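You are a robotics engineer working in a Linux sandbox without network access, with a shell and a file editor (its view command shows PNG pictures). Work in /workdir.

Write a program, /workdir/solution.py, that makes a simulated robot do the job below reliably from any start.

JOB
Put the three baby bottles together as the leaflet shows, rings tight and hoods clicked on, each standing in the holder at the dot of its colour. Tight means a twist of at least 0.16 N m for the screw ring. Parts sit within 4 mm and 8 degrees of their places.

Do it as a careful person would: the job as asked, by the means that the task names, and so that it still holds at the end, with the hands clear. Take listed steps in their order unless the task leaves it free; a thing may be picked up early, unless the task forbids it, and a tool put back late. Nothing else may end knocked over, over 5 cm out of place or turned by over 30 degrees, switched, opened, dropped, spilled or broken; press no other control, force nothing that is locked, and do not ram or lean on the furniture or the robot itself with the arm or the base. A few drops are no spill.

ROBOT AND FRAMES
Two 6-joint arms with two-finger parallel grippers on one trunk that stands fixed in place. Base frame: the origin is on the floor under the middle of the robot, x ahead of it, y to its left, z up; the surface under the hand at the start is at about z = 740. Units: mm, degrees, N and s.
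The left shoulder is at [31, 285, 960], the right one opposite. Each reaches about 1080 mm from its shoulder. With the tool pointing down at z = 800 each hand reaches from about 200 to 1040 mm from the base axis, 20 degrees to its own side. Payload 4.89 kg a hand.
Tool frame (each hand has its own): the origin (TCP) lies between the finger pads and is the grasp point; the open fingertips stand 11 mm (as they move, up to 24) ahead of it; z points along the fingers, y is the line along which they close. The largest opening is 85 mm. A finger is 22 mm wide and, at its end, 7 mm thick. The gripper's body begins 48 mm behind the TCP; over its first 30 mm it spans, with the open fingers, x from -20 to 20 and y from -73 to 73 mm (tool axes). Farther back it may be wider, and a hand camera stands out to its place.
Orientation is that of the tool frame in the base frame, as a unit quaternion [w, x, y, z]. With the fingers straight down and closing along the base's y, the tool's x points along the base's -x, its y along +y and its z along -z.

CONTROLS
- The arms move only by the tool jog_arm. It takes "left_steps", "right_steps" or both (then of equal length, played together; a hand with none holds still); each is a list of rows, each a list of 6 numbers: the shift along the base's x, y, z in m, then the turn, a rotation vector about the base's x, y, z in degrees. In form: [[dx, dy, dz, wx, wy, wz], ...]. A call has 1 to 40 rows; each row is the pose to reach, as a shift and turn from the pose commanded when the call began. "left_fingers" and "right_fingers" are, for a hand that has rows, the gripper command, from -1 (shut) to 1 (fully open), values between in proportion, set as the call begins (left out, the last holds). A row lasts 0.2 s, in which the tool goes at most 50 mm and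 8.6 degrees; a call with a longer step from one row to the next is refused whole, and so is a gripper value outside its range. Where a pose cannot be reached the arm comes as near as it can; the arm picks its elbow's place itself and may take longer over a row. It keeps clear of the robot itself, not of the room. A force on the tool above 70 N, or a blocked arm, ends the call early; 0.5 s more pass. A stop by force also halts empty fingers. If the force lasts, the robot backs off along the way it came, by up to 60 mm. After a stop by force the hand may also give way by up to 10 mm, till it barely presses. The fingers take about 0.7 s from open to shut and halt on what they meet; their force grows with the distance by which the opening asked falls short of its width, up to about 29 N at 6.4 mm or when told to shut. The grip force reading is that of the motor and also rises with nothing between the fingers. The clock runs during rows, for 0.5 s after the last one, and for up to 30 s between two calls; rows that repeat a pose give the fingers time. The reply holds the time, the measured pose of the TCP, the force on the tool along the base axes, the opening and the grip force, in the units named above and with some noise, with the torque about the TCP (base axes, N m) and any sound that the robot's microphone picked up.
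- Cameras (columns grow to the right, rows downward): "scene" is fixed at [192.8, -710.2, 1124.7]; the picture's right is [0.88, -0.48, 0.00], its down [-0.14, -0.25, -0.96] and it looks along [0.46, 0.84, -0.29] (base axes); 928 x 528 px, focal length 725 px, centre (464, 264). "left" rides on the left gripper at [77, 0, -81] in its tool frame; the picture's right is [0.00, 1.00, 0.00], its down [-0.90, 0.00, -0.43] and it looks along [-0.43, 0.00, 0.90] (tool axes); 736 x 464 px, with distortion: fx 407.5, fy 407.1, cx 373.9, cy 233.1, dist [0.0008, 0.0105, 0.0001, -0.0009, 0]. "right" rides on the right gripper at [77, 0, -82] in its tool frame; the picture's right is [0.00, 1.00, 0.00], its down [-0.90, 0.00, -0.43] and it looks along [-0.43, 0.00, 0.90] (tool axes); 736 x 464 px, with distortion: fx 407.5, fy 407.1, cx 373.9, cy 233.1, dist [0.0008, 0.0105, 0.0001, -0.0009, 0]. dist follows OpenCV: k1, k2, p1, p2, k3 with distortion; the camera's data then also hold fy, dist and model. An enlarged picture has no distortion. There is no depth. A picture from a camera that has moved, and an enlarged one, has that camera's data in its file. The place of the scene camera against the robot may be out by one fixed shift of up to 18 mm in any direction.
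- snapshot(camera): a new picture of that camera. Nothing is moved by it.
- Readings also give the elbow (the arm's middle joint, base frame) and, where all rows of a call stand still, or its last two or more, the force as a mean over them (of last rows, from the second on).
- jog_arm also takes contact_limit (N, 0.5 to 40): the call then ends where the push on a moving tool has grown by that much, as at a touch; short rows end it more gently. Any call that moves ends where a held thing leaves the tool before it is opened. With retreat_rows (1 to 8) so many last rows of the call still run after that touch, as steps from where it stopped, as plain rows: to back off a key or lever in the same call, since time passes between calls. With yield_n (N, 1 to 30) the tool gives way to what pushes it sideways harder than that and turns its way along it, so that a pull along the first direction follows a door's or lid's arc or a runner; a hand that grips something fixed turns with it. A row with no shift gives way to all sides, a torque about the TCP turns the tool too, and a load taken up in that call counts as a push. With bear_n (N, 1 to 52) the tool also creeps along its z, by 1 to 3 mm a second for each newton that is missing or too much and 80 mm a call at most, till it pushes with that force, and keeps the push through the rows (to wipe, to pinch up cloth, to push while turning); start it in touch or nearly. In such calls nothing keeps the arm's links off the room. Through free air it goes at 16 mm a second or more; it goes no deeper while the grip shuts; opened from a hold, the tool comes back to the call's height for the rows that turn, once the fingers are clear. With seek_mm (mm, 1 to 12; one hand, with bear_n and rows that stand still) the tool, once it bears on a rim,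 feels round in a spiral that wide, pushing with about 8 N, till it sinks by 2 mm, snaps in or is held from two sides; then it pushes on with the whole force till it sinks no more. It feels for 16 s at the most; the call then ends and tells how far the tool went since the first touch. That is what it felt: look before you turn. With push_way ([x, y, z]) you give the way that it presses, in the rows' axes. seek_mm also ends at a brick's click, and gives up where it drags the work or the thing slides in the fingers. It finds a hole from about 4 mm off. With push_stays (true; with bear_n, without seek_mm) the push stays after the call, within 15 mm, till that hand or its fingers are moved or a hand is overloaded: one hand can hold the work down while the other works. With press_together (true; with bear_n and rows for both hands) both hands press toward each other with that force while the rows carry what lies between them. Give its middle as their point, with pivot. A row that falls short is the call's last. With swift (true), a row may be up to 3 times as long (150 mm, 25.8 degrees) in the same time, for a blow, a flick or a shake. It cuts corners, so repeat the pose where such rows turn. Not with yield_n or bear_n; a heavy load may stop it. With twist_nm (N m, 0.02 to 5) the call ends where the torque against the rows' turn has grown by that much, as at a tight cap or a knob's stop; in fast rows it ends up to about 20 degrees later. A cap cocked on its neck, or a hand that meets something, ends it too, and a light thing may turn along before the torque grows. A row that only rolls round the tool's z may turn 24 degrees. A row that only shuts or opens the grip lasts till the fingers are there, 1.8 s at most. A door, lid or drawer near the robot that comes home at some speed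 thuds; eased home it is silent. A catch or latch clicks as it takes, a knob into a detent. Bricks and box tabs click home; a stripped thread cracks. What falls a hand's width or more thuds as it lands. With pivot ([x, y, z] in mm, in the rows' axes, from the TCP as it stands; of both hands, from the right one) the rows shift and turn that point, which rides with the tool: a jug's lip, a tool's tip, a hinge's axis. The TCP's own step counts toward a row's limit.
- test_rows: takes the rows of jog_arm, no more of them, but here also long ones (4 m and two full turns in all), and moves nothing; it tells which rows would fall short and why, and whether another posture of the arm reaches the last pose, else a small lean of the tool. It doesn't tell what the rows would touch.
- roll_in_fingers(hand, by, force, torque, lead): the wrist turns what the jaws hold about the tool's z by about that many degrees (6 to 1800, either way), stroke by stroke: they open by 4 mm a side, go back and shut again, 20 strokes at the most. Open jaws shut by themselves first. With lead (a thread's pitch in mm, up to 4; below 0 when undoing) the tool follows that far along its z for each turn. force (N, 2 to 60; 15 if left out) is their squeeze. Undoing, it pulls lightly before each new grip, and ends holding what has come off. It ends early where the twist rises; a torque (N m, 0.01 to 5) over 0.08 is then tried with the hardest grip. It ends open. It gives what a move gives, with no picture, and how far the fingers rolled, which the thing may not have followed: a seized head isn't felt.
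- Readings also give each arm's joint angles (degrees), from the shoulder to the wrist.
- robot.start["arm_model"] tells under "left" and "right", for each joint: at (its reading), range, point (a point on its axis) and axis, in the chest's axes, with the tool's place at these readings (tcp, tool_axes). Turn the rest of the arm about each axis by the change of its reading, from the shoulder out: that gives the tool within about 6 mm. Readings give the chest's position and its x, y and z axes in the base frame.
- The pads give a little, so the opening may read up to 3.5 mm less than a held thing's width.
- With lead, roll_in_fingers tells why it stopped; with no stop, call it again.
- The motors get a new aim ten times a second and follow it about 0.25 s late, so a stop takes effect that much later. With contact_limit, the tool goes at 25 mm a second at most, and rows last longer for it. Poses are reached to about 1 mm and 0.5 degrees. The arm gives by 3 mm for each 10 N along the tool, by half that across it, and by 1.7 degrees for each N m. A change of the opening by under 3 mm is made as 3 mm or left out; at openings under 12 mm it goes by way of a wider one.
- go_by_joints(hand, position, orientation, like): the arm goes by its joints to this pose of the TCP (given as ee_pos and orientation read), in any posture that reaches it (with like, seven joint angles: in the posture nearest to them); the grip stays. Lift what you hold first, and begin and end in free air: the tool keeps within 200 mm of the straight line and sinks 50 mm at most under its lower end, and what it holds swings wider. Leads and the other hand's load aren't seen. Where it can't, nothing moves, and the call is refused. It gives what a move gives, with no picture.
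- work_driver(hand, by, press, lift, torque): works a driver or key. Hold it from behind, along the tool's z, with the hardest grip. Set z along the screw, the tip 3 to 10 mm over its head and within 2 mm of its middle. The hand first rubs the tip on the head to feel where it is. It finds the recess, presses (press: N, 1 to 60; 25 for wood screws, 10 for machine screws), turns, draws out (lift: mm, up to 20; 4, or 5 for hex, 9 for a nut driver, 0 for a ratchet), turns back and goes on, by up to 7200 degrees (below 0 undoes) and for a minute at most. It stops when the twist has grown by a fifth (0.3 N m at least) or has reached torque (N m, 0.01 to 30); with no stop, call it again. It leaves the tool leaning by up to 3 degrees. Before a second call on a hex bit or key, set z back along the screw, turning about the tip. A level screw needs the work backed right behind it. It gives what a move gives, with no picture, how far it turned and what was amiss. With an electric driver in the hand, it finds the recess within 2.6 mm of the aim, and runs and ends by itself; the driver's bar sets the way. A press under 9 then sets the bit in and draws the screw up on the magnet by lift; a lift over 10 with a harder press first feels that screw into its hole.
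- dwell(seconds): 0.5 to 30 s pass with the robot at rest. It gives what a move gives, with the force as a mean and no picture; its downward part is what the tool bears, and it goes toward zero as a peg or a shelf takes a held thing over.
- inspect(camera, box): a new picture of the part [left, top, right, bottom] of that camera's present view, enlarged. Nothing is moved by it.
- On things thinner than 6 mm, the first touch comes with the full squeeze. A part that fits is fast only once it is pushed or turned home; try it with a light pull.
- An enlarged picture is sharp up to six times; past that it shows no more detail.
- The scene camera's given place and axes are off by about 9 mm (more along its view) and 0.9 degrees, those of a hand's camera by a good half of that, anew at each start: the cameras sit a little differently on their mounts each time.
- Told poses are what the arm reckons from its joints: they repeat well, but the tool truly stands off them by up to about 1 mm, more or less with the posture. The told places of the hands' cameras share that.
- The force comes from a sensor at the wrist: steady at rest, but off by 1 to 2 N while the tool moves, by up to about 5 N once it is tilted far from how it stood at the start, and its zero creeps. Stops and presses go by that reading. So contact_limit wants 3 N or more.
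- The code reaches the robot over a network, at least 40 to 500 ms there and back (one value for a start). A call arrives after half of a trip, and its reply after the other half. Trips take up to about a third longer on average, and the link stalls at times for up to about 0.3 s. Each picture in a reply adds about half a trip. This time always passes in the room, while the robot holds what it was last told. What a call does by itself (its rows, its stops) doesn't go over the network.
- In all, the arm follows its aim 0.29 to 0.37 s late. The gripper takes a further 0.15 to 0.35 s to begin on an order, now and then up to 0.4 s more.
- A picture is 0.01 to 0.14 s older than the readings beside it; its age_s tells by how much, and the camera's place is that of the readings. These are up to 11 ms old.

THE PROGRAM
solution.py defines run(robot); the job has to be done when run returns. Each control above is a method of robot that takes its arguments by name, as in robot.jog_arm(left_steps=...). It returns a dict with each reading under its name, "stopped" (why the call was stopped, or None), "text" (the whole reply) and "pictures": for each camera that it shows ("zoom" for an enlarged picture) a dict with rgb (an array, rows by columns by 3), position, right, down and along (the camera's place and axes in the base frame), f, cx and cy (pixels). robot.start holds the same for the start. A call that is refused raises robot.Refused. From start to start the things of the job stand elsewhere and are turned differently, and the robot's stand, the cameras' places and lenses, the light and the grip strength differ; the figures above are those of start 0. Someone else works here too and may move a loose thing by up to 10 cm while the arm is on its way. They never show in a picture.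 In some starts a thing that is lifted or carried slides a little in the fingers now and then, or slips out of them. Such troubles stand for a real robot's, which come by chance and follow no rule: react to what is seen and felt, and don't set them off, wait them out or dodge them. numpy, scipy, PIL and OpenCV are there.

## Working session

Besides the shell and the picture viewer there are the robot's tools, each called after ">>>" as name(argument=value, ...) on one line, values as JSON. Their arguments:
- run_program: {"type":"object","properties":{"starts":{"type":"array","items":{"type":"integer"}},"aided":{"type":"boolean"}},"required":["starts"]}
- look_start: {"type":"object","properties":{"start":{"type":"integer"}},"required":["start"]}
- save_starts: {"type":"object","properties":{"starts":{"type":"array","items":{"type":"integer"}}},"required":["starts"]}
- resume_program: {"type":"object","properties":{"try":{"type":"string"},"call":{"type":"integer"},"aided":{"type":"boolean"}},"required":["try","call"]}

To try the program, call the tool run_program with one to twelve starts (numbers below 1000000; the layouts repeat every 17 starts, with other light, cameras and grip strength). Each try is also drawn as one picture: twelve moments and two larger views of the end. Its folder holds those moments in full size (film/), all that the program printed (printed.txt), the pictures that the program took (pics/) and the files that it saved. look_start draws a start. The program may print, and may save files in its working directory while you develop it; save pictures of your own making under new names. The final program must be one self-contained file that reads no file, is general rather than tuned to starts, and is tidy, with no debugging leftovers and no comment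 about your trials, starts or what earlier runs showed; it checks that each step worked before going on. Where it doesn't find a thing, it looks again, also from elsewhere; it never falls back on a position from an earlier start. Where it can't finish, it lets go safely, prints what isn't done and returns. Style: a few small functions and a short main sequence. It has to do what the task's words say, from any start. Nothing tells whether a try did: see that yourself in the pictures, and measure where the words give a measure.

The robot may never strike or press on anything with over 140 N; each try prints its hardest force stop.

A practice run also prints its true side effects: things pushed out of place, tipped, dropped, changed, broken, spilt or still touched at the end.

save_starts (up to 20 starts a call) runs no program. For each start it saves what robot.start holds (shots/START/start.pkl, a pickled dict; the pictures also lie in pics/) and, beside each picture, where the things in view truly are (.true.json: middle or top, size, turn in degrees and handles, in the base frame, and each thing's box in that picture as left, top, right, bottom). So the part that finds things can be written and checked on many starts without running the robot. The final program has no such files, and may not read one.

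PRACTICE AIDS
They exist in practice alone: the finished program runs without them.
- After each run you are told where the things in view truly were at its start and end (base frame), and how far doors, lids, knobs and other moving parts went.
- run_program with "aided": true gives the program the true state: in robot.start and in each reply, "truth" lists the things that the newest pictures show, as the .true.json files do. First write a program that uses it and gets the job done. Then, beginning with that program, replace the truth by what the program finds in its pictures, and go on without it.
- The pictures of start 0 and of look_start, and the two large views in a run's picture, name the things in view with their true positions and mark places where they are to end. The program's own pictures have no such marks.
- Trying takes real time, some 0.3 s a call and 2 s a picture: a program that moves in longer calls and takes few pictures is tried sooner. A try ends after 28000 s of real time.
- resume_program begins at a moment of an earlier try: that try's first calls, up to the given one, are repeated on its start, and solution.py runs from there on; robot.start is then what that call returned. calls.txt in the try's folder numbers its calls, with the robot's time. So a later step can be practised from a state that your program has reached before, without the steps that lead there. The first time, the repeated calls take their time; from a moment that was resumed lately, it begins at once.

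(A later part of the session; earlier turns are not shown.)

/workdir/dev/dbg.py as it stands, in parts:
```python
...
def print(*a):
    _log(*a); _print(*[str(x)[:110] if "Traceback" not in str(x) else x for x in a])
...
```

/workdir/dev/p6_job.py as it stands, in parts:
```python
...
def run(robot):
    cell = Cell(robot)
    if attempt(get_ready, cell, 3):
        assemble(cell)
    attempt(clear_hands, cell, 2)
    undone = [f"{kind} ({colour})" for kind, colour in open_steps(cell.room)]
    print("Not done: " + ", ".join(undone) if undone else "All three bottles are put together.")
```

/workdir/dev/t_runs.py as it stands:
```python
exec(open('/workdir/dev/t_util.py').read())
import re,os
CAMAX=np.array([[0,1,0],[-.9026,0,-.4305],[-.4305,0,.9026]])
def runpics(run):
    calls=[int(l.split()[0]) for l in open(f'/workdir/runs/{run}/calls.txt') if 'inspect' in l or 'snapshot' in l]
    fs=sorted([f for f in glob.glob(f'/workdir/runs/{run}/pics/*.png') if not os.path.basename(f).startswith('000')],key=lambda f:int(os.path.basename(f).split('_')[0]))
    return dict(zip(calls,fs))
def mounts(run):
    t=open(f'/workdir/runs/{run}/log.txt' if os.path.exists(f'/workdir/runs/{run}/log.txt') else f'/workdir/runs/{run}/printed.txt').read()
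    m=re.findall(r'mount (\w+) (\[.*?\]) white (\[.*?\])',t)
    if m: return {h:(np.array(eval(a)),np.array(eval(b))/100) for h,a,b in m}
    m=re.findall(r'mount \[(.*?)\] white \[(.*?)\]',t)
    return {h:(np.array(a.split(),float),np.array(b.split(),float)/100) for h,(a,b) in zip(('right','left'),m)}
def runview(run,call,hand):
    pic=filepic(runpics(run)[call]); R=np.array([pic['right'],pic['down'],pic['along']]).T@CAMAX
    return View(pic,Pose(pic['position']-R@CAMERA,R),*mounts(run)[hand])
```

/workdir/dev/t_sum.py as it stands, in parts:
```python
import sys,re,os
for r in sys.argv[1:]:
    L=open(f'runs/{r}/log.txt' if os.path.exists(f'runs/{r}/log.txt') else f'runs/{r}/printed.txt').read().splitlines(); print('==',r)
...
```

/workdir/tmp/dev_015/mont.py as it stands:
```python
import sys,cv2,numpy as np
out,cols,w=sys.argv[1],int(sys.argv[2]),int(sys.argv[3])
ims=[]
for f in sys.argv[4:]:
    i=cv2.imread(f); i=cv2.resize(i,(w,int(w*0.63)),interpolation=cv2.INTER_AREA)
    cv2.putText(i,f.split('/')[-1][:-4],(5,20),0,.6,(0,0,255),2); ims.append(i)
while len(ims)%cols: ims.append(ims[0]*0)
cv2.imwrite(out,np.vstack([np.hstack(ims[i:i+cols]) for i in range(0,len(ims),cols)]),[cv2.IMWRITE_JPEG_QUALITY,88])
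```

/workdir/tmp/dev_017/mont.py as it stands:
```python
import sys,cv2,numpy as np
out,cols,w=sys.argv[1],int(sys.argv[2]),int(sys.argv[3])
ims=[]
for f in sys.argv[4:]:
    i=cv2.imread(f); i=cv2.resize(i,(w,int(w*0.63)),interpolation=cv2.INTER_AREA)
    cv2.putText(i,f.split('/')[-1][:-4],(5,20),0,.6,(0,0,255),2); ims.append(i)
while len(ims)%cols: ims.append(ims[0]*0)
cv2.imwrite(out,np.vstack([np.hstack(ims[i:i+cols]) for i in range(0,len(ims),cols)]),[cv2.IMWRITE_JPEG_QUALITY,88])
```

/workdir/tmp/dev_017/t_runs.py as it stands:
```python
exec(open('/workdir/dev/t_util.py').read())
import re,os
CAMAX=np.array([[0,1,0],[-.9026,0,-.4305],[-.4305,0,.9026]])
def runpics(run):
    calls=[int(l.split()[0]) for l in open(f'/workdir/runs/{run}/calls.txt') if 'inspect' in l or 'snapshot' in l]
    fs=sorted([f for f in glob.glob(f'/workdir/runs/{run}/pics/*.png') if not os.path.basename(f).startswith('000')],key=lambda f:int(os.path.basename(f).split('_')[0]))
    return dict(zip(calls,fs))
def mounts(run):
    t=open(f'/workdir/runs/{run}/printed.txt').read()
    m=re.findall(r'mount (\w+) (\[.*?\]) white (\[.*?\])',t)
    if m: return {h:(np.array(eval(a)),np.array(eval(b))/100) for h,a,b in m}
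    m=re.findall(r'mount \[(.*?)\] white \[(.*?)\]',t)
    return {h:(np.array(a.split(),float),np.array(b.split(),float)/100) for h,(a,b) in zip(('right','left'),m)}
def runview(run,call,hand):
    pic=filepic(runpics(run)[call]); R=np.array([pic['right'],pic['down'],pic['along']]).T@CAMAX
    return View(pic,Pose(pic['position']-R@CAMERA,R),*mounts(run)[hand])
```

```bash
cd /workdir && sed -n 388,412p runs/019_start103/log.txt | cut -c1-260; echo; sed -n 29,64p runs/019_start104/log.txt | grep -v "  \* stopped.*as much" | cut -c1-200;  sed -n 112,170p runs/019_start104/log.txt | grep -v "  \* stopped.*as much" | cut -c1-200; echo; sed -n 128,146p runs/019_start116/log.txt | cut -c1-330
```

```text
 753 1341.4      fingers right 0 -> 45.6 30.6 F [ 0.8 -0.6 -0.1]
 755 1344.2   = take right 
 759 1349.2       H[629.3  35.6 756. ] 0.92
 759 1349.2     seen <teal ring [626.2 121.9 856. ] t0 s0.89 [err [-0.8  0.9  0. ] true tilt 0]> snug 0.43 shift [-1.7  0.4  0. ] 
 759 1349.2   lower_onto right <teal hood [626.2 121.9 866.5] t0 s0.00 [err [ -1.8   0.9 -94. ] true tilt 1]>
 761 1354.6      * stopped in row 15 (right hand): the force on the tool changed by as much as was asked; the commanded pose now  [] [627.  122.3 898.8] F [ 0.7 -0.9 -0.6]
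 761 1354.6      approach right [626.7 121.9 893.2] short 5.60 off [0.3 0.4 5.6] F [ 0.7 -0.9 -0.6]
 765 1360.8      approach right [626.7 121.9 893.2] short None off [-0.1 -0.  -4.4] F [ 0.2 -1.1  0.6]
 765 1360.8    !! lower_onto the teal hood found nothing to rest on
 765 1360.8   !! do_step the teal hood found nothing to rest on
 765 1360.8  The teal bottle, at its hood: the teal hood found nothing to rest on; looking again.
 765 1360.8  clear_hands 
 765 1360.8   put_away right
 765 1360.8    put_down right <right h11 lean0 op68 m7 tilt0> <teal hood [621.  268.7 750. ] t0 s0.00 [err [-145.    48.7    0.5] true tilt 0]>
 768 1367.5       * stopped in row 5 (right hand): the force on the tool passed its limit at 70 N (the readings are from after the [] [622.6 265.8 893.4] F [-2.1 -4.  19.9]
 768 1367.5     !! put_down the right arm was stopped in row 5 (right hand): the force on the tool passed its limit at 70 N (the readings are from after the stop); the commanded pose is now the measured one
 768 1367.5    put_down right <right h11 lean0 op68 m12 tilt0> <teal hood [521.3 247.1 750. ] t0 s0.00 [err [-101.7  -19.9 -137.5] true tilt 8]>
 772 1374.2       * stopped in row 3 (right hand): the force on the tool passed its limit at 70 N (the readings are from after the [] [531.5 246.5 893.5] F [ 1.7 -2.8  7.8]
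 772 1374.2     !! put_down the right arm was stopped in row 3 (right hand): the force on the tool passed its limit at 70 N (the readings are from after the stop); the commanded pose is now the measured one
 772 1374.2    put_down right <right h11 lean0 op68 m9 tilt0> <teal hood [560.7 287.7 750. ] t0 s0.00 [err [  28.7   41.7 -141.5] true tilt 12]>
 775 1377.6       * stopped in row 3 (right hand): the held thing left the tool; the commanded pose is now the measured one [] [560.  287.8 906.6] F [ 0.3 -0.5 -0.4]
 775 1377.6     !! put_down the right arm was stopped in row 3 (right hand): the held thing left the tool; the commanded pose is now the measured one
 777 1383.7  survey 
 805 1415.8   check_bottle  teal True
 805 1415.8   check_bottle  yellow True

 104  161.6     mount right [4.76, -0.08, -0.37, 0.22, 0.11, 0.36] white [3.78, -3.38] 26 H[637.4 140.5 756. ] -0.16
 104  161.6  do_step  bottle teal
 104  161.6   examine  <teal bottle [782.2 -28.6 752.6] t2 s0.65 [err [0.  0.4 2.6] true tilt 0]>
 111  174.7      study <teal bottle [782.5 -27.5 751.6] t1 s0.84 [err [1.  0.2 1.6] true tilt 0]> snug 0.57
 111  174.7   = examine <teal bottle [782.  -27.8 750. ] t0 s0.84 [err [1.  0.2 0. ] true tilt 0]> 
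 111  174.7   take  <teal bottle [782.  -27.8 750. ] t0 s0.84 [err [1.  0.2 0. ] true tilt 0]> <left h74 lean0 op66 m11 tilt0>
 116  187.1      seen <teal bottle [780.7 -27.1 750. ] t0 s0.79 [err [-0.3  0.9  0. ] true tilt 0]> snug 0.46 shift [-1.3  0.8  0. ] 
 119  195.2      approach left [780.7 -27.1 833.5] short None off [ 0.2 -0.1 -0.3] F [ 0.7 -0.7  0.7]
 120  197.6      fingers left 0 -> 47.5 36.4 F [ 0.3 -0.4  0.7]
 122  200.7   = take left 
 126  205.9       H[636.5 140.7 756. ] -0.09
 126  205.9   lower_onto left <teal bottle [636.6 226.7 756. ] t0 s0.00 [err [  -1.4   -0.3 -150. ] true tilt 1]>
 128  210.8      approach left [637.4 226.7 839.3] short 25.70 off [ 0.1  0.  25.7] F [ 0.4 -0.6  1.1]
 131  214.9      approach left [637.4 226.7 839.3] short 25.20 off [-0.8 -0.6 25.2] F [ 0.4 -0.2  1.8]
 134  219.0      approach left [638.9 226.7 839.3] short 27.80 off [ 0.5 -0.2 27.8] F [0.2 0.6 0.2]
 137  223.2      approach left [638.1 228.  839.3] short 26.80 off [-0.1  0.5 26.8] F [ 0.2 -0.9  1. ]
 140  227.3      approach left [636.6 228.  839.3] short 25.50 off [-0.5 -0.2 25.5] F [ 0.9 -0.4  0.7]
 143  231.4      approach left [635.9 226.7 839.3] short 24.80 off [ 0.7 -0.9 24.8] F [1.  0.3 1.1]
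 146  235.4      approach left [636.6 225.4 839.3] short 25.10 off [-0.5 -0.4 25.1] F [-0.1  0.1  1.7]
 149  239.5      approach left [638.1 225.4 839.3] short 26.00 off [ 0.3  0.4 26. ] F [ 0.2 -0.5  1.2]
 152  243.6      approach left [640.4 226.7 839.3] short 28.20 off [ 0.1 -0.2 28.2] F [ 1.1 -0.2  0.1]
 155  247.7      approach left [638.9 229.3 839.3] short 27.40 off [-0.3 -0.1 27.4] F [ 0.5 -0.7  1.1]
 158  251.8      approach left [635.9 229.3 839.3] short 26.60 off [ 0.6 -0.1 26.6] F [ 0.9 -1.1  0.3]
 161  256.0      approach left [634.4 226.7 839.3] short 23.70 off [-0.1 -0.1 23.7] F [ 0.9  0.4 -1.3]
 230  372.1     seen <teal bottle [635.1 226.9 756. ] t0 s0.93 [err [0.1 0.9 0. ] true tilt 0]> snug 0.63 shift [-1.6  0.   0. ] 
 230  372.1  do_step  bottle yellow
 230  372.1   examine  <yellow bottle [729.3 488.  752.1] t2 s0.92 [err [ 0.2 -0.   2. ] true tilt 0]>
 237  386.5      study <yellow bottle [728.9 487.9 751.3] t0 s0.90 [err [0.5 0.9 1.3] true tilt 0]> snug 0.54
 237  386.5   = examine <yellow bottle [728.5 487.9 750. ] t0 s0.90 [err [0.5 0.9 0. ] true tilt 0]> 
 237  386.5   take  <yellow bottle [728.5 487.9 750. ] t0 s0.90 [err [0.5 0.9 0. ] true tilt 0]> <left h74 lean0 op66 m12 tilt0>
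 240  390.4      seen <yellow bottle [728.8 487.8 750. ] t0 s0.93 [err [0.8 0.8 0. ] true tilt 0]> snug 0.46 shift [ 0.3 -0.1  0. ] 
 243  398.7      approach left [728.8 487.8 833.5] short None off [-0.1 -0.  -0.3] F [ 0.7 -0.4  0.4]
 244  400.8      fingers left 0 -> 48.5 35.5 F [ 0.5 -0.4  0.2]
 246  404.6   = take left 
 250  410.2       H[636.8 140.9 756. ] -0.15
 250  410.2   lower_onto left <yellow bottle [636.8 140.9 756. ] t0 s0.00 [err [  1.8 -85.1   0. ] true tilt 0]>
 252  414.4      approach left [637.  140.9 839.2] short 41.10 off [-0.1  0.2 41.1] F [ 0.5 -0.6  0.3]
 255  418.5      approach left [637.  140.9 839.2] short 40.40 off [ 0.1  0.  40.4] F [ 0.2 -0.9  0.3]
 258  422.6      approach left [638.5 140.9 839.2] short 42.60 off [ 0.2 -0.3 42.6] F [ 0.4 -0.4  0.2]
 261  426.7      approach left [637.7 142.2 839.2] short 41.40 off [ 0.3 -0.1 41.4] F [ 1.1 -1.4  0.3]
 264  430.9      approach left [636.2 142.2 839.2] short 41.30 off [ 0.9 -1.  41.3] F [ 1.4 -1.  -0.1]
 267  435.1      approach left [635.5 140.9 839.2] short 41.30 off [ 0.4  0.3 41.3] F [ 0.8 -0.6  0. ]
 270  440.5      approach left [636.2 139.6 839.2] short 16.80 off [ 0.1  0.1 16.8] F [ 0.1 -0.5  1. ]
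 273  444.6      approach left [637.7 139.6 839.2] short 16.90 off [ 0.3  0.2 16.9] F [ 0.3 -0.5  0.8]
 276  448.7      approach left [640.  140.9 839.2] short 16.90 off [ 0.5 -0.4 16.9] F [ 0.5 -0.3  0.8]
 279  452.8      approach left [638.5 143.5 839.2] short 16.70 off [-0.5  0.6 16.7] F [ 0.2 -0.7  1.3]
 282  456.9      approach left [635.5 143.5 839.2] short 17.10 off [-0.4 -0.1 17.1] F [ 1.  -0.7  1.1]
 285  461.0      approach left [634.  140.9 839.2] short 17.00 off [-0.2 -0.2 17. ] F [ 0.8 -0.6  1.1]
 288  465.2      approach left [635.5 138.3 839.2] short 16.70 off [ 0.4  0.4 16.7] F [ 0.5 -0.1  0.4]
 291  469.3      approach left [638.5 138.3 839.2] short 17.00 off [ 0.7  0.  17. ] F [ 1.  -0.6  0.9]
 292  470.6    !! lower_onto the yellow bottle would not go onto its seat
 292  470.6   !! do_step the yellow bottle would not go onto its seat
 292  470.6  The yellow bottle, at its bottle: the yellow bottle would not go onto its seat; looking again.
 292  470.6  clear_hands 
 292  470.6   put_away left
 292  470.6    put_down left <left h74 lean0 op66 m12 tilt0> <yellow bottle [637. 593. 740.] t0 s0.00 [err [  2. 368. -16.] true tilt 0]>
 298  481.3     !! put_down the left arm fell short of a pose
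 298  481.3    put_down left <left h74 lean0 op66 m12 tilt0> <yellow bottle [697. 593. 740.] t0 s0.00 [err [ 69.   4. -34.] true tilt 20]>
 304  491.2       approach left [697.2 593.1 823.2] short 18.80 off [ 0.2 -0.1 18.8] F [ 1.1 -0.4  1.4]
 305  492.6     !! put_down something is in the way of the yellow bottle
 305  492.6    put_down left <left h74 lean0 op66 m12 tilt0> <yellow bottle [577. 593. 740.] t0 s0.00 [err [ 16.  16. -15.] true tilt 0]>
 308  497.5       * stopped in row 3 (left hand): the force on the tool passed its limit at 70 N (the readings are from after the  [] [583.6 597.1 943.8] F [0.1 0.4 1.9]
 308  497.5     !! put_down the left arm was stopped in row 3 (left hand): the force on the tool passed its limit at 70 N (the readings are from after the stop); the commanded pose is now the measured
 308  497.5    put_down left <left h74 lean0 op66 m12 tilt0> <yellow bottle [477. 573. 740.] t0 s0.00 [err [-79.  -2. -16.] true tilt 2]>
 313  507.1       approach left [477.2 573.1 823.2] short 0.00 off [0.1 0.2 0. ] F [ 0.6 -0.7  1.1]
 316  511.6    = put_down <yellow bottle [477. 573. 740.] t0 s0.00 [err [17. 21.  0.] true tilt 0]> 
 318  515.4  survey 

 291  604.3      * stopped in row 15 (left hand): the force on the tool changed by as much as was asked; the commanded pose now l [] [684.9 -46.4 888. ] F [0.6 0.7 1.1]
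 291  604.3      approach left [684.7 -46.3 882.8] short 5.20 off [ 0.2 -0.1  5.2] F [0.6 0.7 1.1]
 295  609.8     seen <vent [684.7 -46.4 852. ] t0 s1.00 [err [-0.3 -1.4  0. ] true tilt 0]> snug 0.90 shift [ 0.3 -0.   0. ] 
 295  609.8  do_step  teat teal
 295  609.8   examine  <teat [548.2 -95.8 752.1] t1 s0.75 [err [ 0.2 -0.2  2.1] true tilt 0]>
 304  631.0      study <teat [548.6 -95.1 750.4] t0 s0.83 [err [0.7 0.8 0.4] true tilt 0]> snug 0.61
 304  631.0   = examine <teat [548.7 -95.2 750. ] t0 s0.83 [err [0.7 0.8 0. ] true tilt 0]> 
 304  631.0   take  <teat [548.7 -95.2 750. ] t0 s0.83 [err [0.7 0.8 0. ] true tilt 0]> <right h8 lean0 op43 m8 tilt0>
 307  639.3      seen <teat [548.8 -95.3 750. ] t0 s0.70 [err [0.8 0.7 0. ] true tilt 0]> snug 0.77 shift [ 0.1 -0.1  0. ] 
 310  648.8      approach right [548.8 -95.3 778.2] short None off [-0.1 -0.2 -0. ] F [ 0.6 -0.2  0.3]
 311  650.5      * stopped in row 1 (right hand): the force on the tool passed its limit at 70 N (the readings are from after the [] [548.5 -95.5 779.2] F [0.4 0.5 1.9]
 311  650.5      fingers right 0 -> 17.7 38.3 F [0.4 0.5 1.9]
 313  654.3   = take right 
 317  660.1       H[686.8  40.5 756. ] -0.03
 317  660.1     seen <vent [687.4 125.6 852. ] t0 s1.00 [err [0.4 0.6 0. ] true tilt 0]> snug 0.67 shift [ 0.6 -0.9  0. ] 
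 317  660.1   lower_onto right <teat [687.4 125.6 868. ] t0 s0.00 [err [  2.4   0.6 -94. ] true tilt 1]>
 319  667.1      * stopped in row 16 (right hand): the force on the tool changed by as much as was asked; the commanded pose now  [] [687.3 125.5 901.6] F [-0.2 -0.6  0.6]
 319  667.1      approach right [687.  125.7 897.2] short 4.40 off [ 0.3 -0.2  4.4] F [-0.2 -0.6  0.6]
 319  667.1    settle_teat right P[687.  125.7 897.2]
```

```bash
cd /workdir && python3 dev/t_sum.py 019_start112 | cut -c1-330 | head -20; awk '/do_step  teat teal/{p=1} p{print; n++} n>36{exit}' runs/019_start112/log.txt | grep -v "  \* stopped.*as much" | cut -c1-200; python3 dev/t_sum.py 019_start* | grep -oE "T[0-9.]+ (T-?[0-9.]+ )?g[0-9.]+ (REJ)?t\(" | tr '\n' '|'
```

```text
== 019_start112
   mount right [2.6, 2.61, -0.16, 0.45, -0.02, 0.35] white [1.23, -0.88] 18 H[738.9  74.9 756. ] 2.50
   mount left [5.62, 4.84, -1.14, 0.28, -0.29, 0.45] white [1.83, -2.03] 18 H[739.6  75.7 756. ] 2.54
   mount left [5.17, 4.87, -1.41, 0.29, -0.21, 0.45] white [1.76, -2.06] 20 H[739.6  75.7 756. ] 2.52
   mount right [2.6, 2.61, -0.16, 0.45, -0.02, 0.35] white [1.23, -0.88] 18 H[738.9  74.9 756. ] 2.50

 104 bottle teal   S(t0/0 .89/.63) MOVE b(.84/.60 e-0.3,-1.1 d0.4) g48.8 T0.2 S(t0/0 .95/.63) b(.92/.63 e0.3,0.2 d0.8) g47.5 
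   ##  150  231.1  The teal bottle, at its bottle: the holder is not where it was; looking again. T0.5 
 186 bottle teal   S(t1/0 .93/.61) b(.90/.55 e0.7,1. d0.7) g47.2 T-0.1 b(.92/.57 e-0.4,0.2 d0.9) 
 211 bottle yellow S(t1/0 .92/.58) b(.90/.52 e-0.1,0.6 d0.3) g48.8 T0.0 b(.89/.68 e0.4,0.3 d0.9) 
 237 bottle pink   S(t0/0 .96/.69) b(.95/.65 e-0.,-1.2 d0.2) g48.8 T24.9 T0.1 b(.92/.48 e-0.3,-0.4 d0.7) 
 267 vent teal     S(t2/0 1/.63) v(1/.83 e0.5,0.4 d0.3) g33.7 b(.91/.64 e-0.3,0.4 d0.8) T4.5 v(1/.90 e0.6,0.7 d0.3) 
 296 vent yellow   S(t2/0 1/.64) v(1/.83 e0.6,-0. d0.4) g33.7 b(.86/.74 e-0.7,0.5 d0.7) T5.7 v(1/.93 e1.2,0.6 d0.9) 
 322 vent pink     S(t2/0 .99/.63) v(1/.78 e0.8,0.8 d0.4) g33.7 b(.73/.52 e0.9,1.4 d0.7) T5.9 v(1/.94 e0.9,-0.1 d0.5) 
 348 teat teal     S(t0/0 .86/.70) t(.75/.79 e0.5,0.5 d1.1) g17.3 v(.98/.65 e0.,0.4 d1.3) T3.8 T0.1 g23.2 REJt(.00/.12 e0.9,-10.4 d2.2) S(t115/20 .17/.21) 
   ##  392  634.2  The teal bottle, at its teat: the teat does not sit right; looking again. THUD 
   ##  479  749.6  The teal bottle, at its teat: the holder was not found; looking again. 
   ##  566  862.3  The teal bottle, at its teat: the holder was not found; looking again. 
   ##  653  974.0  The yellow bottle, at its teat: the holder was not found; looking again. 
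   ##  740 1085.5  The yellow bottle, at its teat: the holder was not found; looking again. 
 348  555.9  do_step  teat teal
 348  555.9   examine  <teat [650.3 -32.  749.5] t1 s0.74 [err [ 0.5  0.1 -0.5] true tilt 0]>
 357  573.0      study <teat [649.6 -32.  750.3] t0 s0.86 [err [-0.4 -0.1  0.3] true tilt 0]> snug 0.70
 357  573.0   = examine <teat [649.6 -32.1 750. ] t0 s0.86 [err [-0.4 -0.1  0. ] true tilt 0]> 
 357  573.0   take  <teat [649.6 -32.1 750. ] t0 s0.86 [err [-0.4 -0.1  0. ] true tilt 0]> <left h8 lean0 op43 m8 tilt0>
 364  587.5      seen <teat [650.5 -31.5 750. ] t0 s0.75 [err [0.5 0.5 0. ] true tilt 0]> snug 0.79 shift [0.9 0.6 0. ] 
 367  594.4      approach left [650.5 -31.5 778.2] short None off [-0.3  0.8 -0.3] F [-0.4  0.3 -0.1]
 368  595.9      fingers left 0 -> 17.3 42.8 F [-0.4  0.2 -0.2]
 370  598.7   = take left 
 374  603.2       H[761.9  95.7 756. ] 1.18
 374  603.2     seen <vent [759.  182.4 852. ] t0 s0.98 [err [0.  0.4 0. ] true tilt 0]> snug 0.65 shift [-1.1  0.7  0. ] 
 374  603.2   lower_onto left <teat [759.  182.4 868. ] t0 s0.00 [err [ -1.    1.4 -97. ] true tilt 1]>
 376  608.9      approach left [758.5 182.5 895.8] short 3.80 off [ 0.1 -0.1  3.8] F [-0.4  0.4  1.4]
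 376  608.9    settle_teat left P[758.5 182.5 895.8]
 377  610.1       fingers left 26.5 -> 28.8 0.1 F [-0.4  0.5  0.2]
 379  613.2       approach left [758.5 182.5 895.8] short 0.10 off [0.2 0.3 0.1] F [0.2 0.8 1.8]
 380  614.3       fingers left 0 -> 23.2 42.5 F [ 0.1 -0.3  4.4]
 380  614.3    = settle_teat True 
 385  620.1     seen <teat [758.9 184.6 868. ] t0 s0.00 [err [  0.9 -10.4 -97. ] true tilt 3]> snug 0.12 shift [-0.2  2.2  0. ] REJECT
 385  620.1   look_at_seat  teat teal
 385  620.1    examine  <teat [760.1 181.7 868. ] t0 s0.00 [err [  2.1 -13.3 -97. ] true tilt 3]>
 392  634.2       study <teat [762.5 181.6 878.1] t115 s0.17 [err [  83.7  -37.4 -155.3] true tilt 20]> snug 0.21
 392  634.2     !! examine the teat is not where it was
 392  634.2   = look_at_seat False cpu 2.8
 392  634.2   !! do_step the teat does not sit right
 392  634.2  The teal bottle, at its teat: the teat does not sit right; looking again.
 392  634.2  clear_hands 
 393  640.0     *  ['heard: thud'] [ 430.1  449.7 1060. ] F [-0.2  0.   0. ]
 394  641.1  survey 
 479  749.6   !! survey the holder was not found
 479  749.6  The teal bottle, at its teat: the holder was not found; looking again.
 479  749.6  clear_hands 
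 481  753.1  survey 
 566  862.3   !! survey the holder was not found
 566  862.3  The teal bottle, at its teat: the holder was not found; looking again.Traceback (most recent call last):
  File "/workdir/dev/t_sum.py", line 3, in <module>
    L=open(f'runs/{r}/log.txt' if os.path.exists(f'runs/{r}/log.txt') else f'runs/{r}/printed.txt').read().splitlines(); print('==',r)
      ~~~~^^^^^^^^^^^^^^^^^^^^^^^^^^^^^^^^^^^^^^^^^^^^^^^^^^^^^^^^^^^^^^^^^^^^^^^^^^^^^^^^^^^^^^^^^
FileNotFoundError: [Errno 2] No such file or directory: 'runs/019_start*/printed.txt'
```

```bash
cd /workdir && python3 dev/t_sum.py 019_start* | grep -E "==| bottle " | sed -E 's/(S|b)\([^)]*\)//g' | cut -c1-150 | tr -s ' ' | tr '\n' ' ' ; echo; python3 dev/t_sum.py 019_start* | grep -E "==|[0-9] (hood|ring) " | sed -E 's/(S|b|r|h|t)\([^)]*\)//g; s/ r[0-9]+\/[0-9.]+//g; s/( r)+ / /g' | cut -c1-150 | tr -s ' ' | tr '\n' ' '
```

```text
Traceback (most recent call last):
  File "/workdir/dev/t_sum.py", line 3, in <module>
    L=open(f'runs/{r}/log.txt' if os.path.exists(f'runs/{r}/log.txt') else f'runs/{r}/printed.txt').read().splitlines(); print('==',r)
      ~~~~^^^^^^^^^^^^^^^^^^^^^^^^^^^^^^^^^^^^^^^^^^^^^^^^^^^^^^^^^^^^^^^^^^^^^^^^^^^^^^^^^^^^^^^^^
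FileNotFoundError: [Errno 2] No such file or directory: 'runs/019_start*/printed.txt'
Traceback (most recent call last):
  File "/workdir/dev/t_sum.py", line 3, in <module>
    L=open(f'runs/{r}/log.txt' if os.path.exists(f'runs/{r}/log.txt') else f'runs/{r}/printed.txt').read().splitlines(); print('==',r)
      ~~~~^^^^^^^^^^^^^^^^^^^^^^^^^^^^^^^^^^^^^^^^^^^^^^^^^^^^^^^^^^^^^^^^^^^^^^^^^^^^^^^^^^^^^^^^^
FileNotFoundError: [Errno 2] No such file or directory: 'runs/019_start*/printed.txt'
```

```bash
cd /workdir && sed -i 's/^for r in sys.argv\[1:\]:/import glob\nfor r in [f[5:] for a in sys.argv[1:] for f in sorted(glob.glob("runs\/"+a))]:/' dev/t_sum.py && python3 dev/t_sum.py '019_start*' | grep -oE "T[0-9.]+ (T-?[0-9.]+ )?g[0-9.]+ (REJ)?t\(" | tr '\n' '|'; echo; python3 dev/t_sum.py '019_start*' | grep -E "==|[0-9] bottle " | sed -E 's/(S|b)\([^)]*\)//g' | cut -c1-150 | tr -s ' ' | tr '\n' ' ' ; echo; python3 dev/t_sum.py '019_start*' | grep -E "==|[0-9] (hood|ring) " | sed -E 's/(S|b|r|h|t)\([^)]*\)//g; s/ r[0-9]+\/[0-9.]+//g; s/( r)+ / /g;s/g0.0.*SNAP//;s/ *[0-9]+ (hood|ring) [a-z]+/|\1/' | cut -c1-150 | tr -s ' ' | tr '\n' ' '; python3 - <<'E'
exec(open('/workdir/dev/t_runs.py').read())
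p=runpics('019_start112'); ks=[k for k in p if 374<=k<=392]; print(ks)
import subprocess; subprocess.run(['python3','dev/mont.py','tmp/a.jpg','2','640']+[p[k] for k in ks])
E
```

```text
T4.6 T-2.3 g26.0 t(|T3.8 T-1.3 g25.1 t(|T3.9 g25.1 t(|T4.0 T-2.0 g25.2 t(|T3.3 g25.2 t(|T3.3 g25.2 t(|T4.2 T-1.1 g25.5 t(|T3.9 g25.5 t(|T4.2 T-1.7 g25.2 t(|T3.8 T0.1 g23.2 REJt(|T5.4 T-2.2 g25.9 t(|T4.8 T-1.8 g25.2 t(|T7.5 T-1.7 g25.2 t(|T4.4 g25.2 t(|T4.5 g26.0 t(|T6.2 g25.2 t(|T4.4 T-2.1 g25.9 t(|T4.3 g25.2 t(|T4.4 g25.9 t(|T4.2 T-2.3 g25.7 t(|T4.6 g25.4 t(|T4.7 T-2.3 g25.4 t(|T3.9 T-1.7 g24.9 t(|T3.9 T-1.7 g24.9 t(|T3.8 g25.5 t(|T4.8 T-0.1 g25.9 t(|T7.6 T-0.2 g24.7 t(|T4.5 g24.7 t(|T4.2 T-1.8 g25.2 t(|T4.7 T-1.3 g25.6 t(|T4.7 T-1.8 g25.6 t(|
== 019_start103  104 bottle teal g48.7 T24.0 T-0.2   133 bottle yellow g48.4 T25.2 T24.9 T25.8 T26.1 T-0.1   172 bottle pink MOVE g49.9 T-0.1 MOVE g32.9 T1.1 g47.1 T24.2 T24.8 T25.4 T25.7 T25.1 T24.3 T0.0  == 019_start104  104 bottle teal g47.5 T25.7 T25.2 T27.8 T26.8 T25.5 T24.8 T25.1 T26.0 T28.2 T27.4 T26.6 T23.7 T25.5 T27.9   205 bottle teal g47.5 T0.0   230 bottle yellow g48.5 T41.1 T40.4 T42.6 T41.4 T41.3 T41.3 T16.8 T16.9 T16.9 T16.7 T17.1 T17.0 T16.7 T17.0   345 bottle yellow g49.2 T0.0   370 bottle pink MOVE g47.3 T0.0 g48.7 T-0.0  == 019_start108  104 bottle teal g47.9 T-0.1   130 bottle yellow g47.9   180 bottle yellow MOVE g33.9 T0.8 g48.7 T23.9 T0.2   232 bottle pink g48.7 T-0.3  == 019_start110  104 bottle teal g48.4 T0.3   132 bottle yellow g48.7 T0.4   158 bottle pink g48.7 T0.2  == 019_start112  104 bottle teal MOVE g48.8 T0.2 g47.5   186 bottle teal g47.2 T-0.1   211 bottle yellow g48.8 T0.0   237 bottle pink g48.8 T24.9 T0.1  == 019_start113  98 bottle teal g48.8 T24.4 T-0.2   129 bottle yellow g48.1 T0.2   155 bottle pink g48.8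 T0.2 REJ  == 019_start116  104 bottle teal g48.8 T-0.1   130 bottle yellow g48.8 T-0.0   157 bottle pink g48.5 T0.1  == 019_start117  104 bottle teal g48.6 T24.5 T0.1   133 bottle yellow g48.6 T23.9 T-0.1   163 bottle pink g48.6 T24.8 T0.2  == 019_start118  104 bottle teal g47.2 T0.1   130 bottle yellow MOVE g47.6 T0.7 MOVE g33.1 T4.3 g48.8 T-0.1   208 bottle pink g48.4 T0.1  == 019_start120  104 bottle teal g48.7 T24.2 T0.2   133 bottle yellow g48.4 T24.2 T0.1   163 bottle pink MOVE g50.1 T0.2 MOVE g32.8 T0.3 g47.3 T23.9 T24.0 T25.0 T25.2 T24.1 T0.1  == 019_start122  101 bottle teal g48.0 T0.3   128 bottle yellow MOVE g33.6 T0.9 MOVE g47.5 T5.0 g47.3 T24.0 T23.3 T24.0 T25.4   252 bottle yellow MOVE g48.7 T1.2 g48.5 T-0.1   310 bottle pink MOVE g47.5 T0.1 g48.0 T-0.1  == 019_start123  108 bottle teal g49.1 T0.4   135 bottle yellow g48.7 T-0.2   162 bottle pink MOVE g50.0 T-0.1 g48.1 T-0.1  
== 019_start103 |ring T6.3 T-0.1  |ring MOVE T1.1 T5.5 g51.1  |ring T-0.4 g51.5  |hood g45.6 T5.6  |hood MOVE g45.0 T-0.8 g45.9 T-0.8  |hood g45.9 T5.1 T-1.5  |hood g45.6 T-0.9  == 019_start104 == 019_start108 |ring T-0.2  |ring T-0.2 g51.5  |ring T-0.9 g51.5  |hood g44.0 T6.0  |hood g45.1 T-0.5  |hood g44.8 T-0.8  |hood g44.5 T-0.7  == 019_start110 |ring T-0.5  |ring T9.6 T-0.3 g51.5  |ring T-0.4 g52.1  |hood g45.6 T-1.0  |hood g45.6 T5.6 T1.8  |hood g45.6 T-0.7  == 019_start112 == 019_start113 |ring T-0.6  |ring MOVE T3.8 T8.7 T-0.3 g51.4  |ring REJ T9.3 T9.5 T9.0 T-0.1 REJ g50.0  |hood g45.1 T-0.7  |hood g45.9 T-0.6  |hood g44.4 T-0.7  == 019_start116 |ring T-0.4  |ring T-0.1 g51.7  |ring T-0.5 g52.0  |hood g44.9 T12.1  |hood  |hood g45.6 T5.0 T4.7 T4.7 T4.3 T4.1 T4.1 T9.2 T8.0 T2.2  |hood g45.6 T-0.9  == 019_start117 |ring T-0.5  |ring T6.2 T2.8 g52.1  |ring T-0.2 g50.4  |hood g44.4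 T-1.0  |hood g44.4  |hood g45.5 T-1.1  |hood g45.5 T-0.7  == 019_start118 |ring T-0.1  |ring T-0.7 g51.9  |ring T-0.5 g50.7  |hood g46.0 T-0.4  |hood g45.6 T-0.6  |hood g45.6 T-0.6  == 019_start120 |ring T8.3 T-0.6  |ring MOVE T0.6 T9.1 T3.4 g51.2  |ring T3.2 g51.5  |hood g44.8 T-0.6  |hood g45.1 T-0.8  |hood g45.1 T-0.6  == 019_start122 |ring T3.5  |ring T0.0 g52.1  |ring T6.1 T-0.4 g50.9  |hood g46.1 T5.7  |hood  |hood g46.1 T-0.6  |hood g45.1 T6.0  |hood  == 019_start123 |ring T3.2  |ring MOVE T0.8 T9.5 T8.7 T9.5 T5.8 g52.1  |ring T-0.3 g50.8  |hood g44.7 T5.9  |hood g44.7 T-0.4  |hood g46.4 T-0.5  |hood g46.4 T-0.6  [374, 385, 389, 392]
```

View /workdir/tmp/a.jpg

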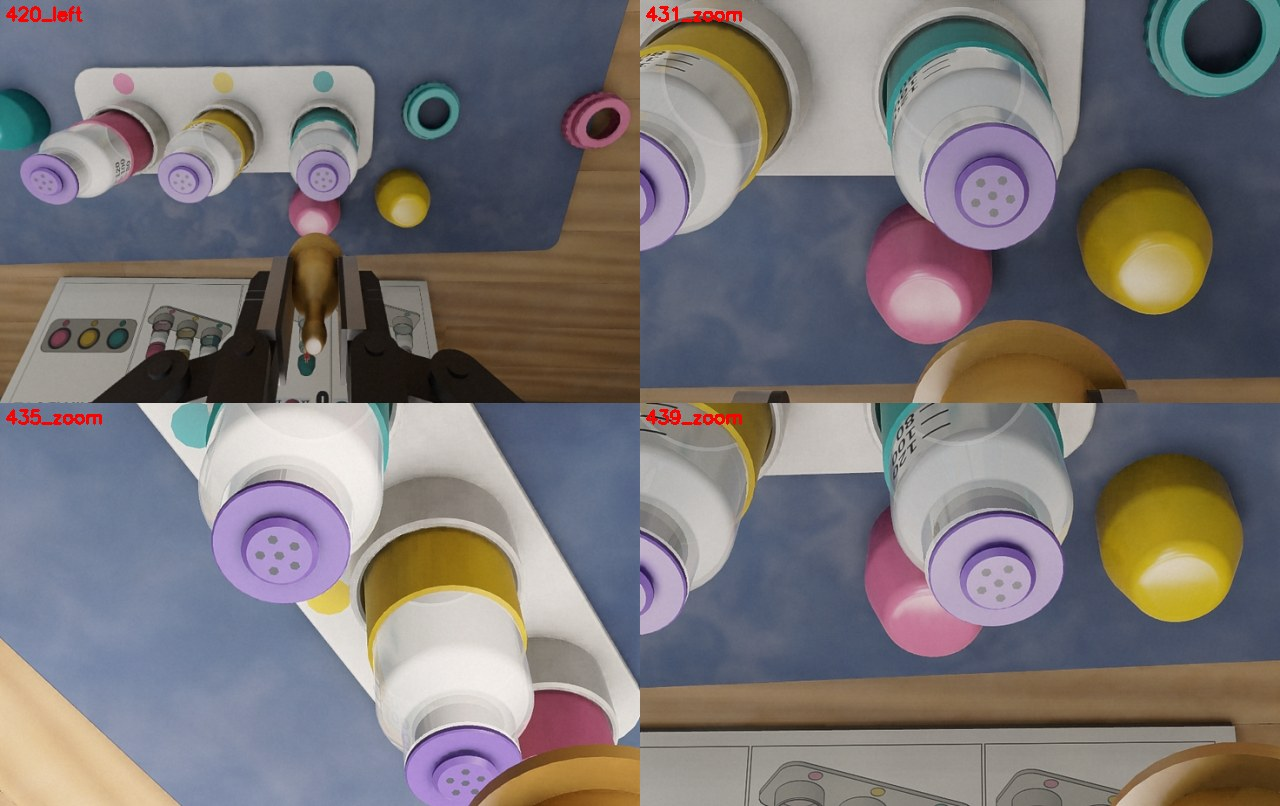

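```bash
cd /workdir && cat > solution.py <<'E'
import numpy as np
def run(robot):
    h = "left"; aim = np.array(robot.start[h+"_ee_pos"], float); z0 = 778.2
    log = open("log.txt", "a")
    def go(points, gap=None, **k):
        nonlocal aim
        if gap is not None: k[h+"_fingers"] = gap/42.5-1
        r = robot.jog_arm(**{h+"_steps": [[*((np.array(p)-aim)/1000), 0,0,0] for p in points]}, **k)
        aim = np.array(r[h+"_ee_pos"], float) if r["stopped"] else np.array(points[-1], float)
        if r["stopped"]: print("  stop", r["stopped"][:80], aim, file=log)
        return r
    def teat():
        r = robot.snapshot(camera=h)
        T = r["truth"]["things"] if isinstance(r["truth"], dict) else r["truth"]
        t = min((t for t in T if "teat" in t["name"]), key=lambda t: np.linalg.norm(np.array(t["centre"][:2])-aim[:2]))
        return np.array(t["centre"]), t["tilt"]
    up = np.array([0,0,1.]); p = np.r_[aim[:2], z0]
    for k in range(32):
        gap = (0, 19.5, 0, 17.5)[k % 4]; dz = (0, 0, 1.5, 1.5, 1.5, 1.5, 0, 0)[k % 8]
        q = p + dz*up
        go([q + 20*up, q + 8*up, q, q]); r = go([q], gap)
        g = r[h+"_finger_gap"], r[h+"_finger_force"], r[h+"_ft_force"][2]
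        r = go([q + 8*up, q+20*up, q+55*up, q+90*up, q+[-40,0,90], q+[-80,0,90], q+[-40,0,90], q+[0,0,90], q+[0,0,90]])
        g2 = r[h+"_finger_gap"]
        go([q+55*up, q+20*up, q+10*up, q+6*up, q+4*up, q+4*up]); go([aim], 43)
        go([q+12*up, q+24*up, q+50*up, q+50*up])
        c, tilt = teat(); print(k, gap, dz, g, g2, "->", (c - [q[0], q[1], 768]).round(1), tilt, file=log, flush=True)
        if tilt > 5 or c[2] > 770: break
        p = np.r_[c[:2], z0]; go([p+50*up])
E
```

```text
(no output)
```

>>> resume_program(try="019_start112", call=367, aided=true)

```text
start 112: the program ran to its end; ended at 968 s after 256 calls; force stops 0; side effects: none; picture: runs/020_start112/film.png
truly, at the start (base frame, mm): bottle holder middle [729.0, 75.0, 767.0], turned -87.0 degrees; baby bottle middle [856.0, -43.0, 805.0], turned -73.0 degrees; vent insert middle [662.0, 387.0, 760.0], turned 40.0 degrees; bottle teat middle [588.0, -114.0, 764.0], turned -102.0 degrees; baby bottle middle [841.0, 427.0, 805.0], turned -71.0 degrees; vent insert middle [646.0, 59.0, 760.0], turned 59.0 degrees; bottle teat middle [650.0, -32.0, 768.0], turned -6.0 degrees; baby bottle middle [882.0, -172.0, 805.0], turned 171.0 degrees; vent insert middle [624.0, 282.0, 760.0], turned -154.0 degrees; bottle teat middle [698.0, -272.0, 768.0], turned 108.0 degrees; screw ring middle [739.0, 276.0, 759.0], turned -87.0 degrees; bottle hood middle [749.0, -94.0, 772.0], turned -2.0 degrees; screw ring middle [776.0, -256.0, 759.0], turned -37.0 degrees; bottle hood middle [820.0, 257.0, 772.0], turned -178.0 degrees; screw ring middle [747.0, 422.0, 759.0], turned -60.0 degrees; bottle hood middle [835.0, 173.0, 772.0], turned -23.0 degrees
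truly, at the end (base frame, mm): bottle holder middle [752.0, 95.0, 767.0], turned -89.0 degrees; baby bottle middle [760.0, 182.0, 811.0], turned -44.0 degrees; vent insert middle [763.0, 10.0, 862.0], turned 27.0 degrees; bottle teat middle [588.0, -114.0, 764.0], turned -102.0 degrees; baby bottle middle [762.0, 95.0, 811.0], turned -84.0 degrees; vent insert middle [759.0, 182.0, 862.0], turned 78.0 degrees; bottle teat middle [649.0, -31.0, 768.0], turned -15.0 degrees; baby bottle middle [763.0, 9.0, 811.0], turned 157.0 degrees; vent insert middle [762.0, 95.0, 862.0], turned -152.0 degrees; bottle teat middle [698.0, -272.0, 768.0], turned 108.0 degrees; screw ring middle [739.0, 276.0, 759.0], turned -87.0 degrees; bottle hood middle [749.0, -94.0, 772.0], turned -2.0 degrees; screw ring middle [776.0, -256.0, 759.0], turned -37.0 degrees; bottle hood middle [820.0, 257.0, 772.0], turned -178.0 degrees; screw ring middle [747.0, 422.0, 759.0], turned -60.0 degrees; bottle hood middle [835.0, 173.0, 772.0], turned -23.0 degrees
```

```bash
cd /workdir && cat runs/020*/log.txt; grep -h "fingers .* 26.5" runs/019*/log.txt | awk '{printf "%s ", $7}'
```

```text
0 0 0 (17.3, 43.1, 0.1) 17.3 -> [-0.3 -0.1  0. ] 0
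  stop stopped in row 5 (left hand): the held thing left the tool; the commanded pose i [647.2 -31.5 866.6]
1 19.5 0 (20.3, 10.7, 0.2) 19.3 -> [0. 0. 0.] 0
2 0 1.5 (16.7, 43.0, 0.1) 16.7 -> [0. 0. 0.] 0
3 17.5 1.5 (19.6, 9.4, 0.1) 19.6 -> [0. 0. 0.] 0
4 0 1.5 (16.7, 43.0, 0.0) 16.7 -> [0. 0. 0.] 0
5 19.5 1.5 (20.9, 4.7, 0.2) 21.2 -> [0. 0. 0.] 0
6 0 0 (16.7, 43.1, 0.2) 16.7 -> [0. 0. 0.] 0
7 17.5 0 (19.6, 11.9, 0.1) 19.6 -> [0. 0. 0.] 0
8 0 0 (16.7, 43.0, 0.0) 16.7 -> [0. 0. 0.] 0
9 19.5 0 (20.3, 7.8, 0.5) 20.3 -> [0. 0. 0.] 0
10 0 1.5 (16.4, 42.7, 0.2) 16.4 -> [0. 0. 0.] 0
11 17.5 1.5 (19.6, 9.8, -0.2) 19.6 -> [0. 0. 0.] 0
12 0 1.5 (16.7, 42.9, 0.2) 16.7 -> [0. 0. 0.] 0
13 19.5 1.5 (21.2, 5.3, 0.1) 21.2 -> [0. 0. 0.] 0
14 0 0 (16.7, 42.8, 0.1) 16.7 -> [0. 0. 0.] 0
15 17.5 0 (19.6, 11.3, 0.2) 19.6 -> [0. 0. 0.] 0
16 0 0 (16.7, 42.9, 0.2) 16.7 -> [0. 0. 0.] 0
17 19.5 0 (20.9, 9.0, 0.4) 20.9 -> [0. 0. 0.] 0
18 0 1.5 (16.4, 42.8, 0.2) 16.4 -> [0. 0. 0.] 0
19 17.5 1.5 (19.6, 9.3, 0.0) 19.6 -> [0. 0. 0.] 0
20 0 1.5 (16.4, 42.5, 2.3) 16.4 -> [0. 0. 0.] 0
21 19.5 1.5 (21.2, 5.0, 0.8) 21.2 -> [0. 0. 0.] 0
22 0 0 (16.7, 43.3, 0.4) 16.7 -> [0. 0. 0.] 0
23 17.5 0 (19.6, 11.9, 0.0) 19.6 -> [0. 1. 0.] 0
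24 0 0 (16.7, 42.9, -0.1) 16.7 -> [0. 0. 0.] 0
  stop stopped in row 4 (left hand): the held thing left the tool; the commanded pose i [649.9 -29.6 834.6]
25 19.5 0 (17.6, 32.8, 0.3) 9.5 -> [0. 0. 0.] 0
26 0 1.5 (16.7, 42.6, 0.1) 16.7 -> [0. 0. 0.] 0
27 17.5 1.5 (19.6, 9.6, 0.1) 19.6 -> [0. 0. 0.] 0
28 0 1.5 (16.7, 43.1, 0.1) 16.7 -> [0. 0. 0.] 0
  stop stopped in row 4 (left hand): the held thing left the tool; the commanded pose i [649.9 -29.7 835.2]
29 19.5 1.5 (19.6, 25.6, 0.4) 19.3 -> [0. 0. 0.] 0
30 0 0 (16.7, 42.6, 0.2) 16.7 -> [-1.  0.  0.] 0
31 17.5 0 (19.6, 11.5, -0.3) 19.6 -> [ 0. -1.  0.] 0
26.4 26.7 26.4 26.3 26.9 26.9 26.3 26.9 26.3 28.8 25.9 26.6 26.6 26.9 26.9 26.9 26.9 26.9 26.9 26.9 26.5 26.5 26.9 26.9 26.3 26.9 25.9 26.4 26.9 49.7 49.7 49.7 26.5 26.9 26.5 
```

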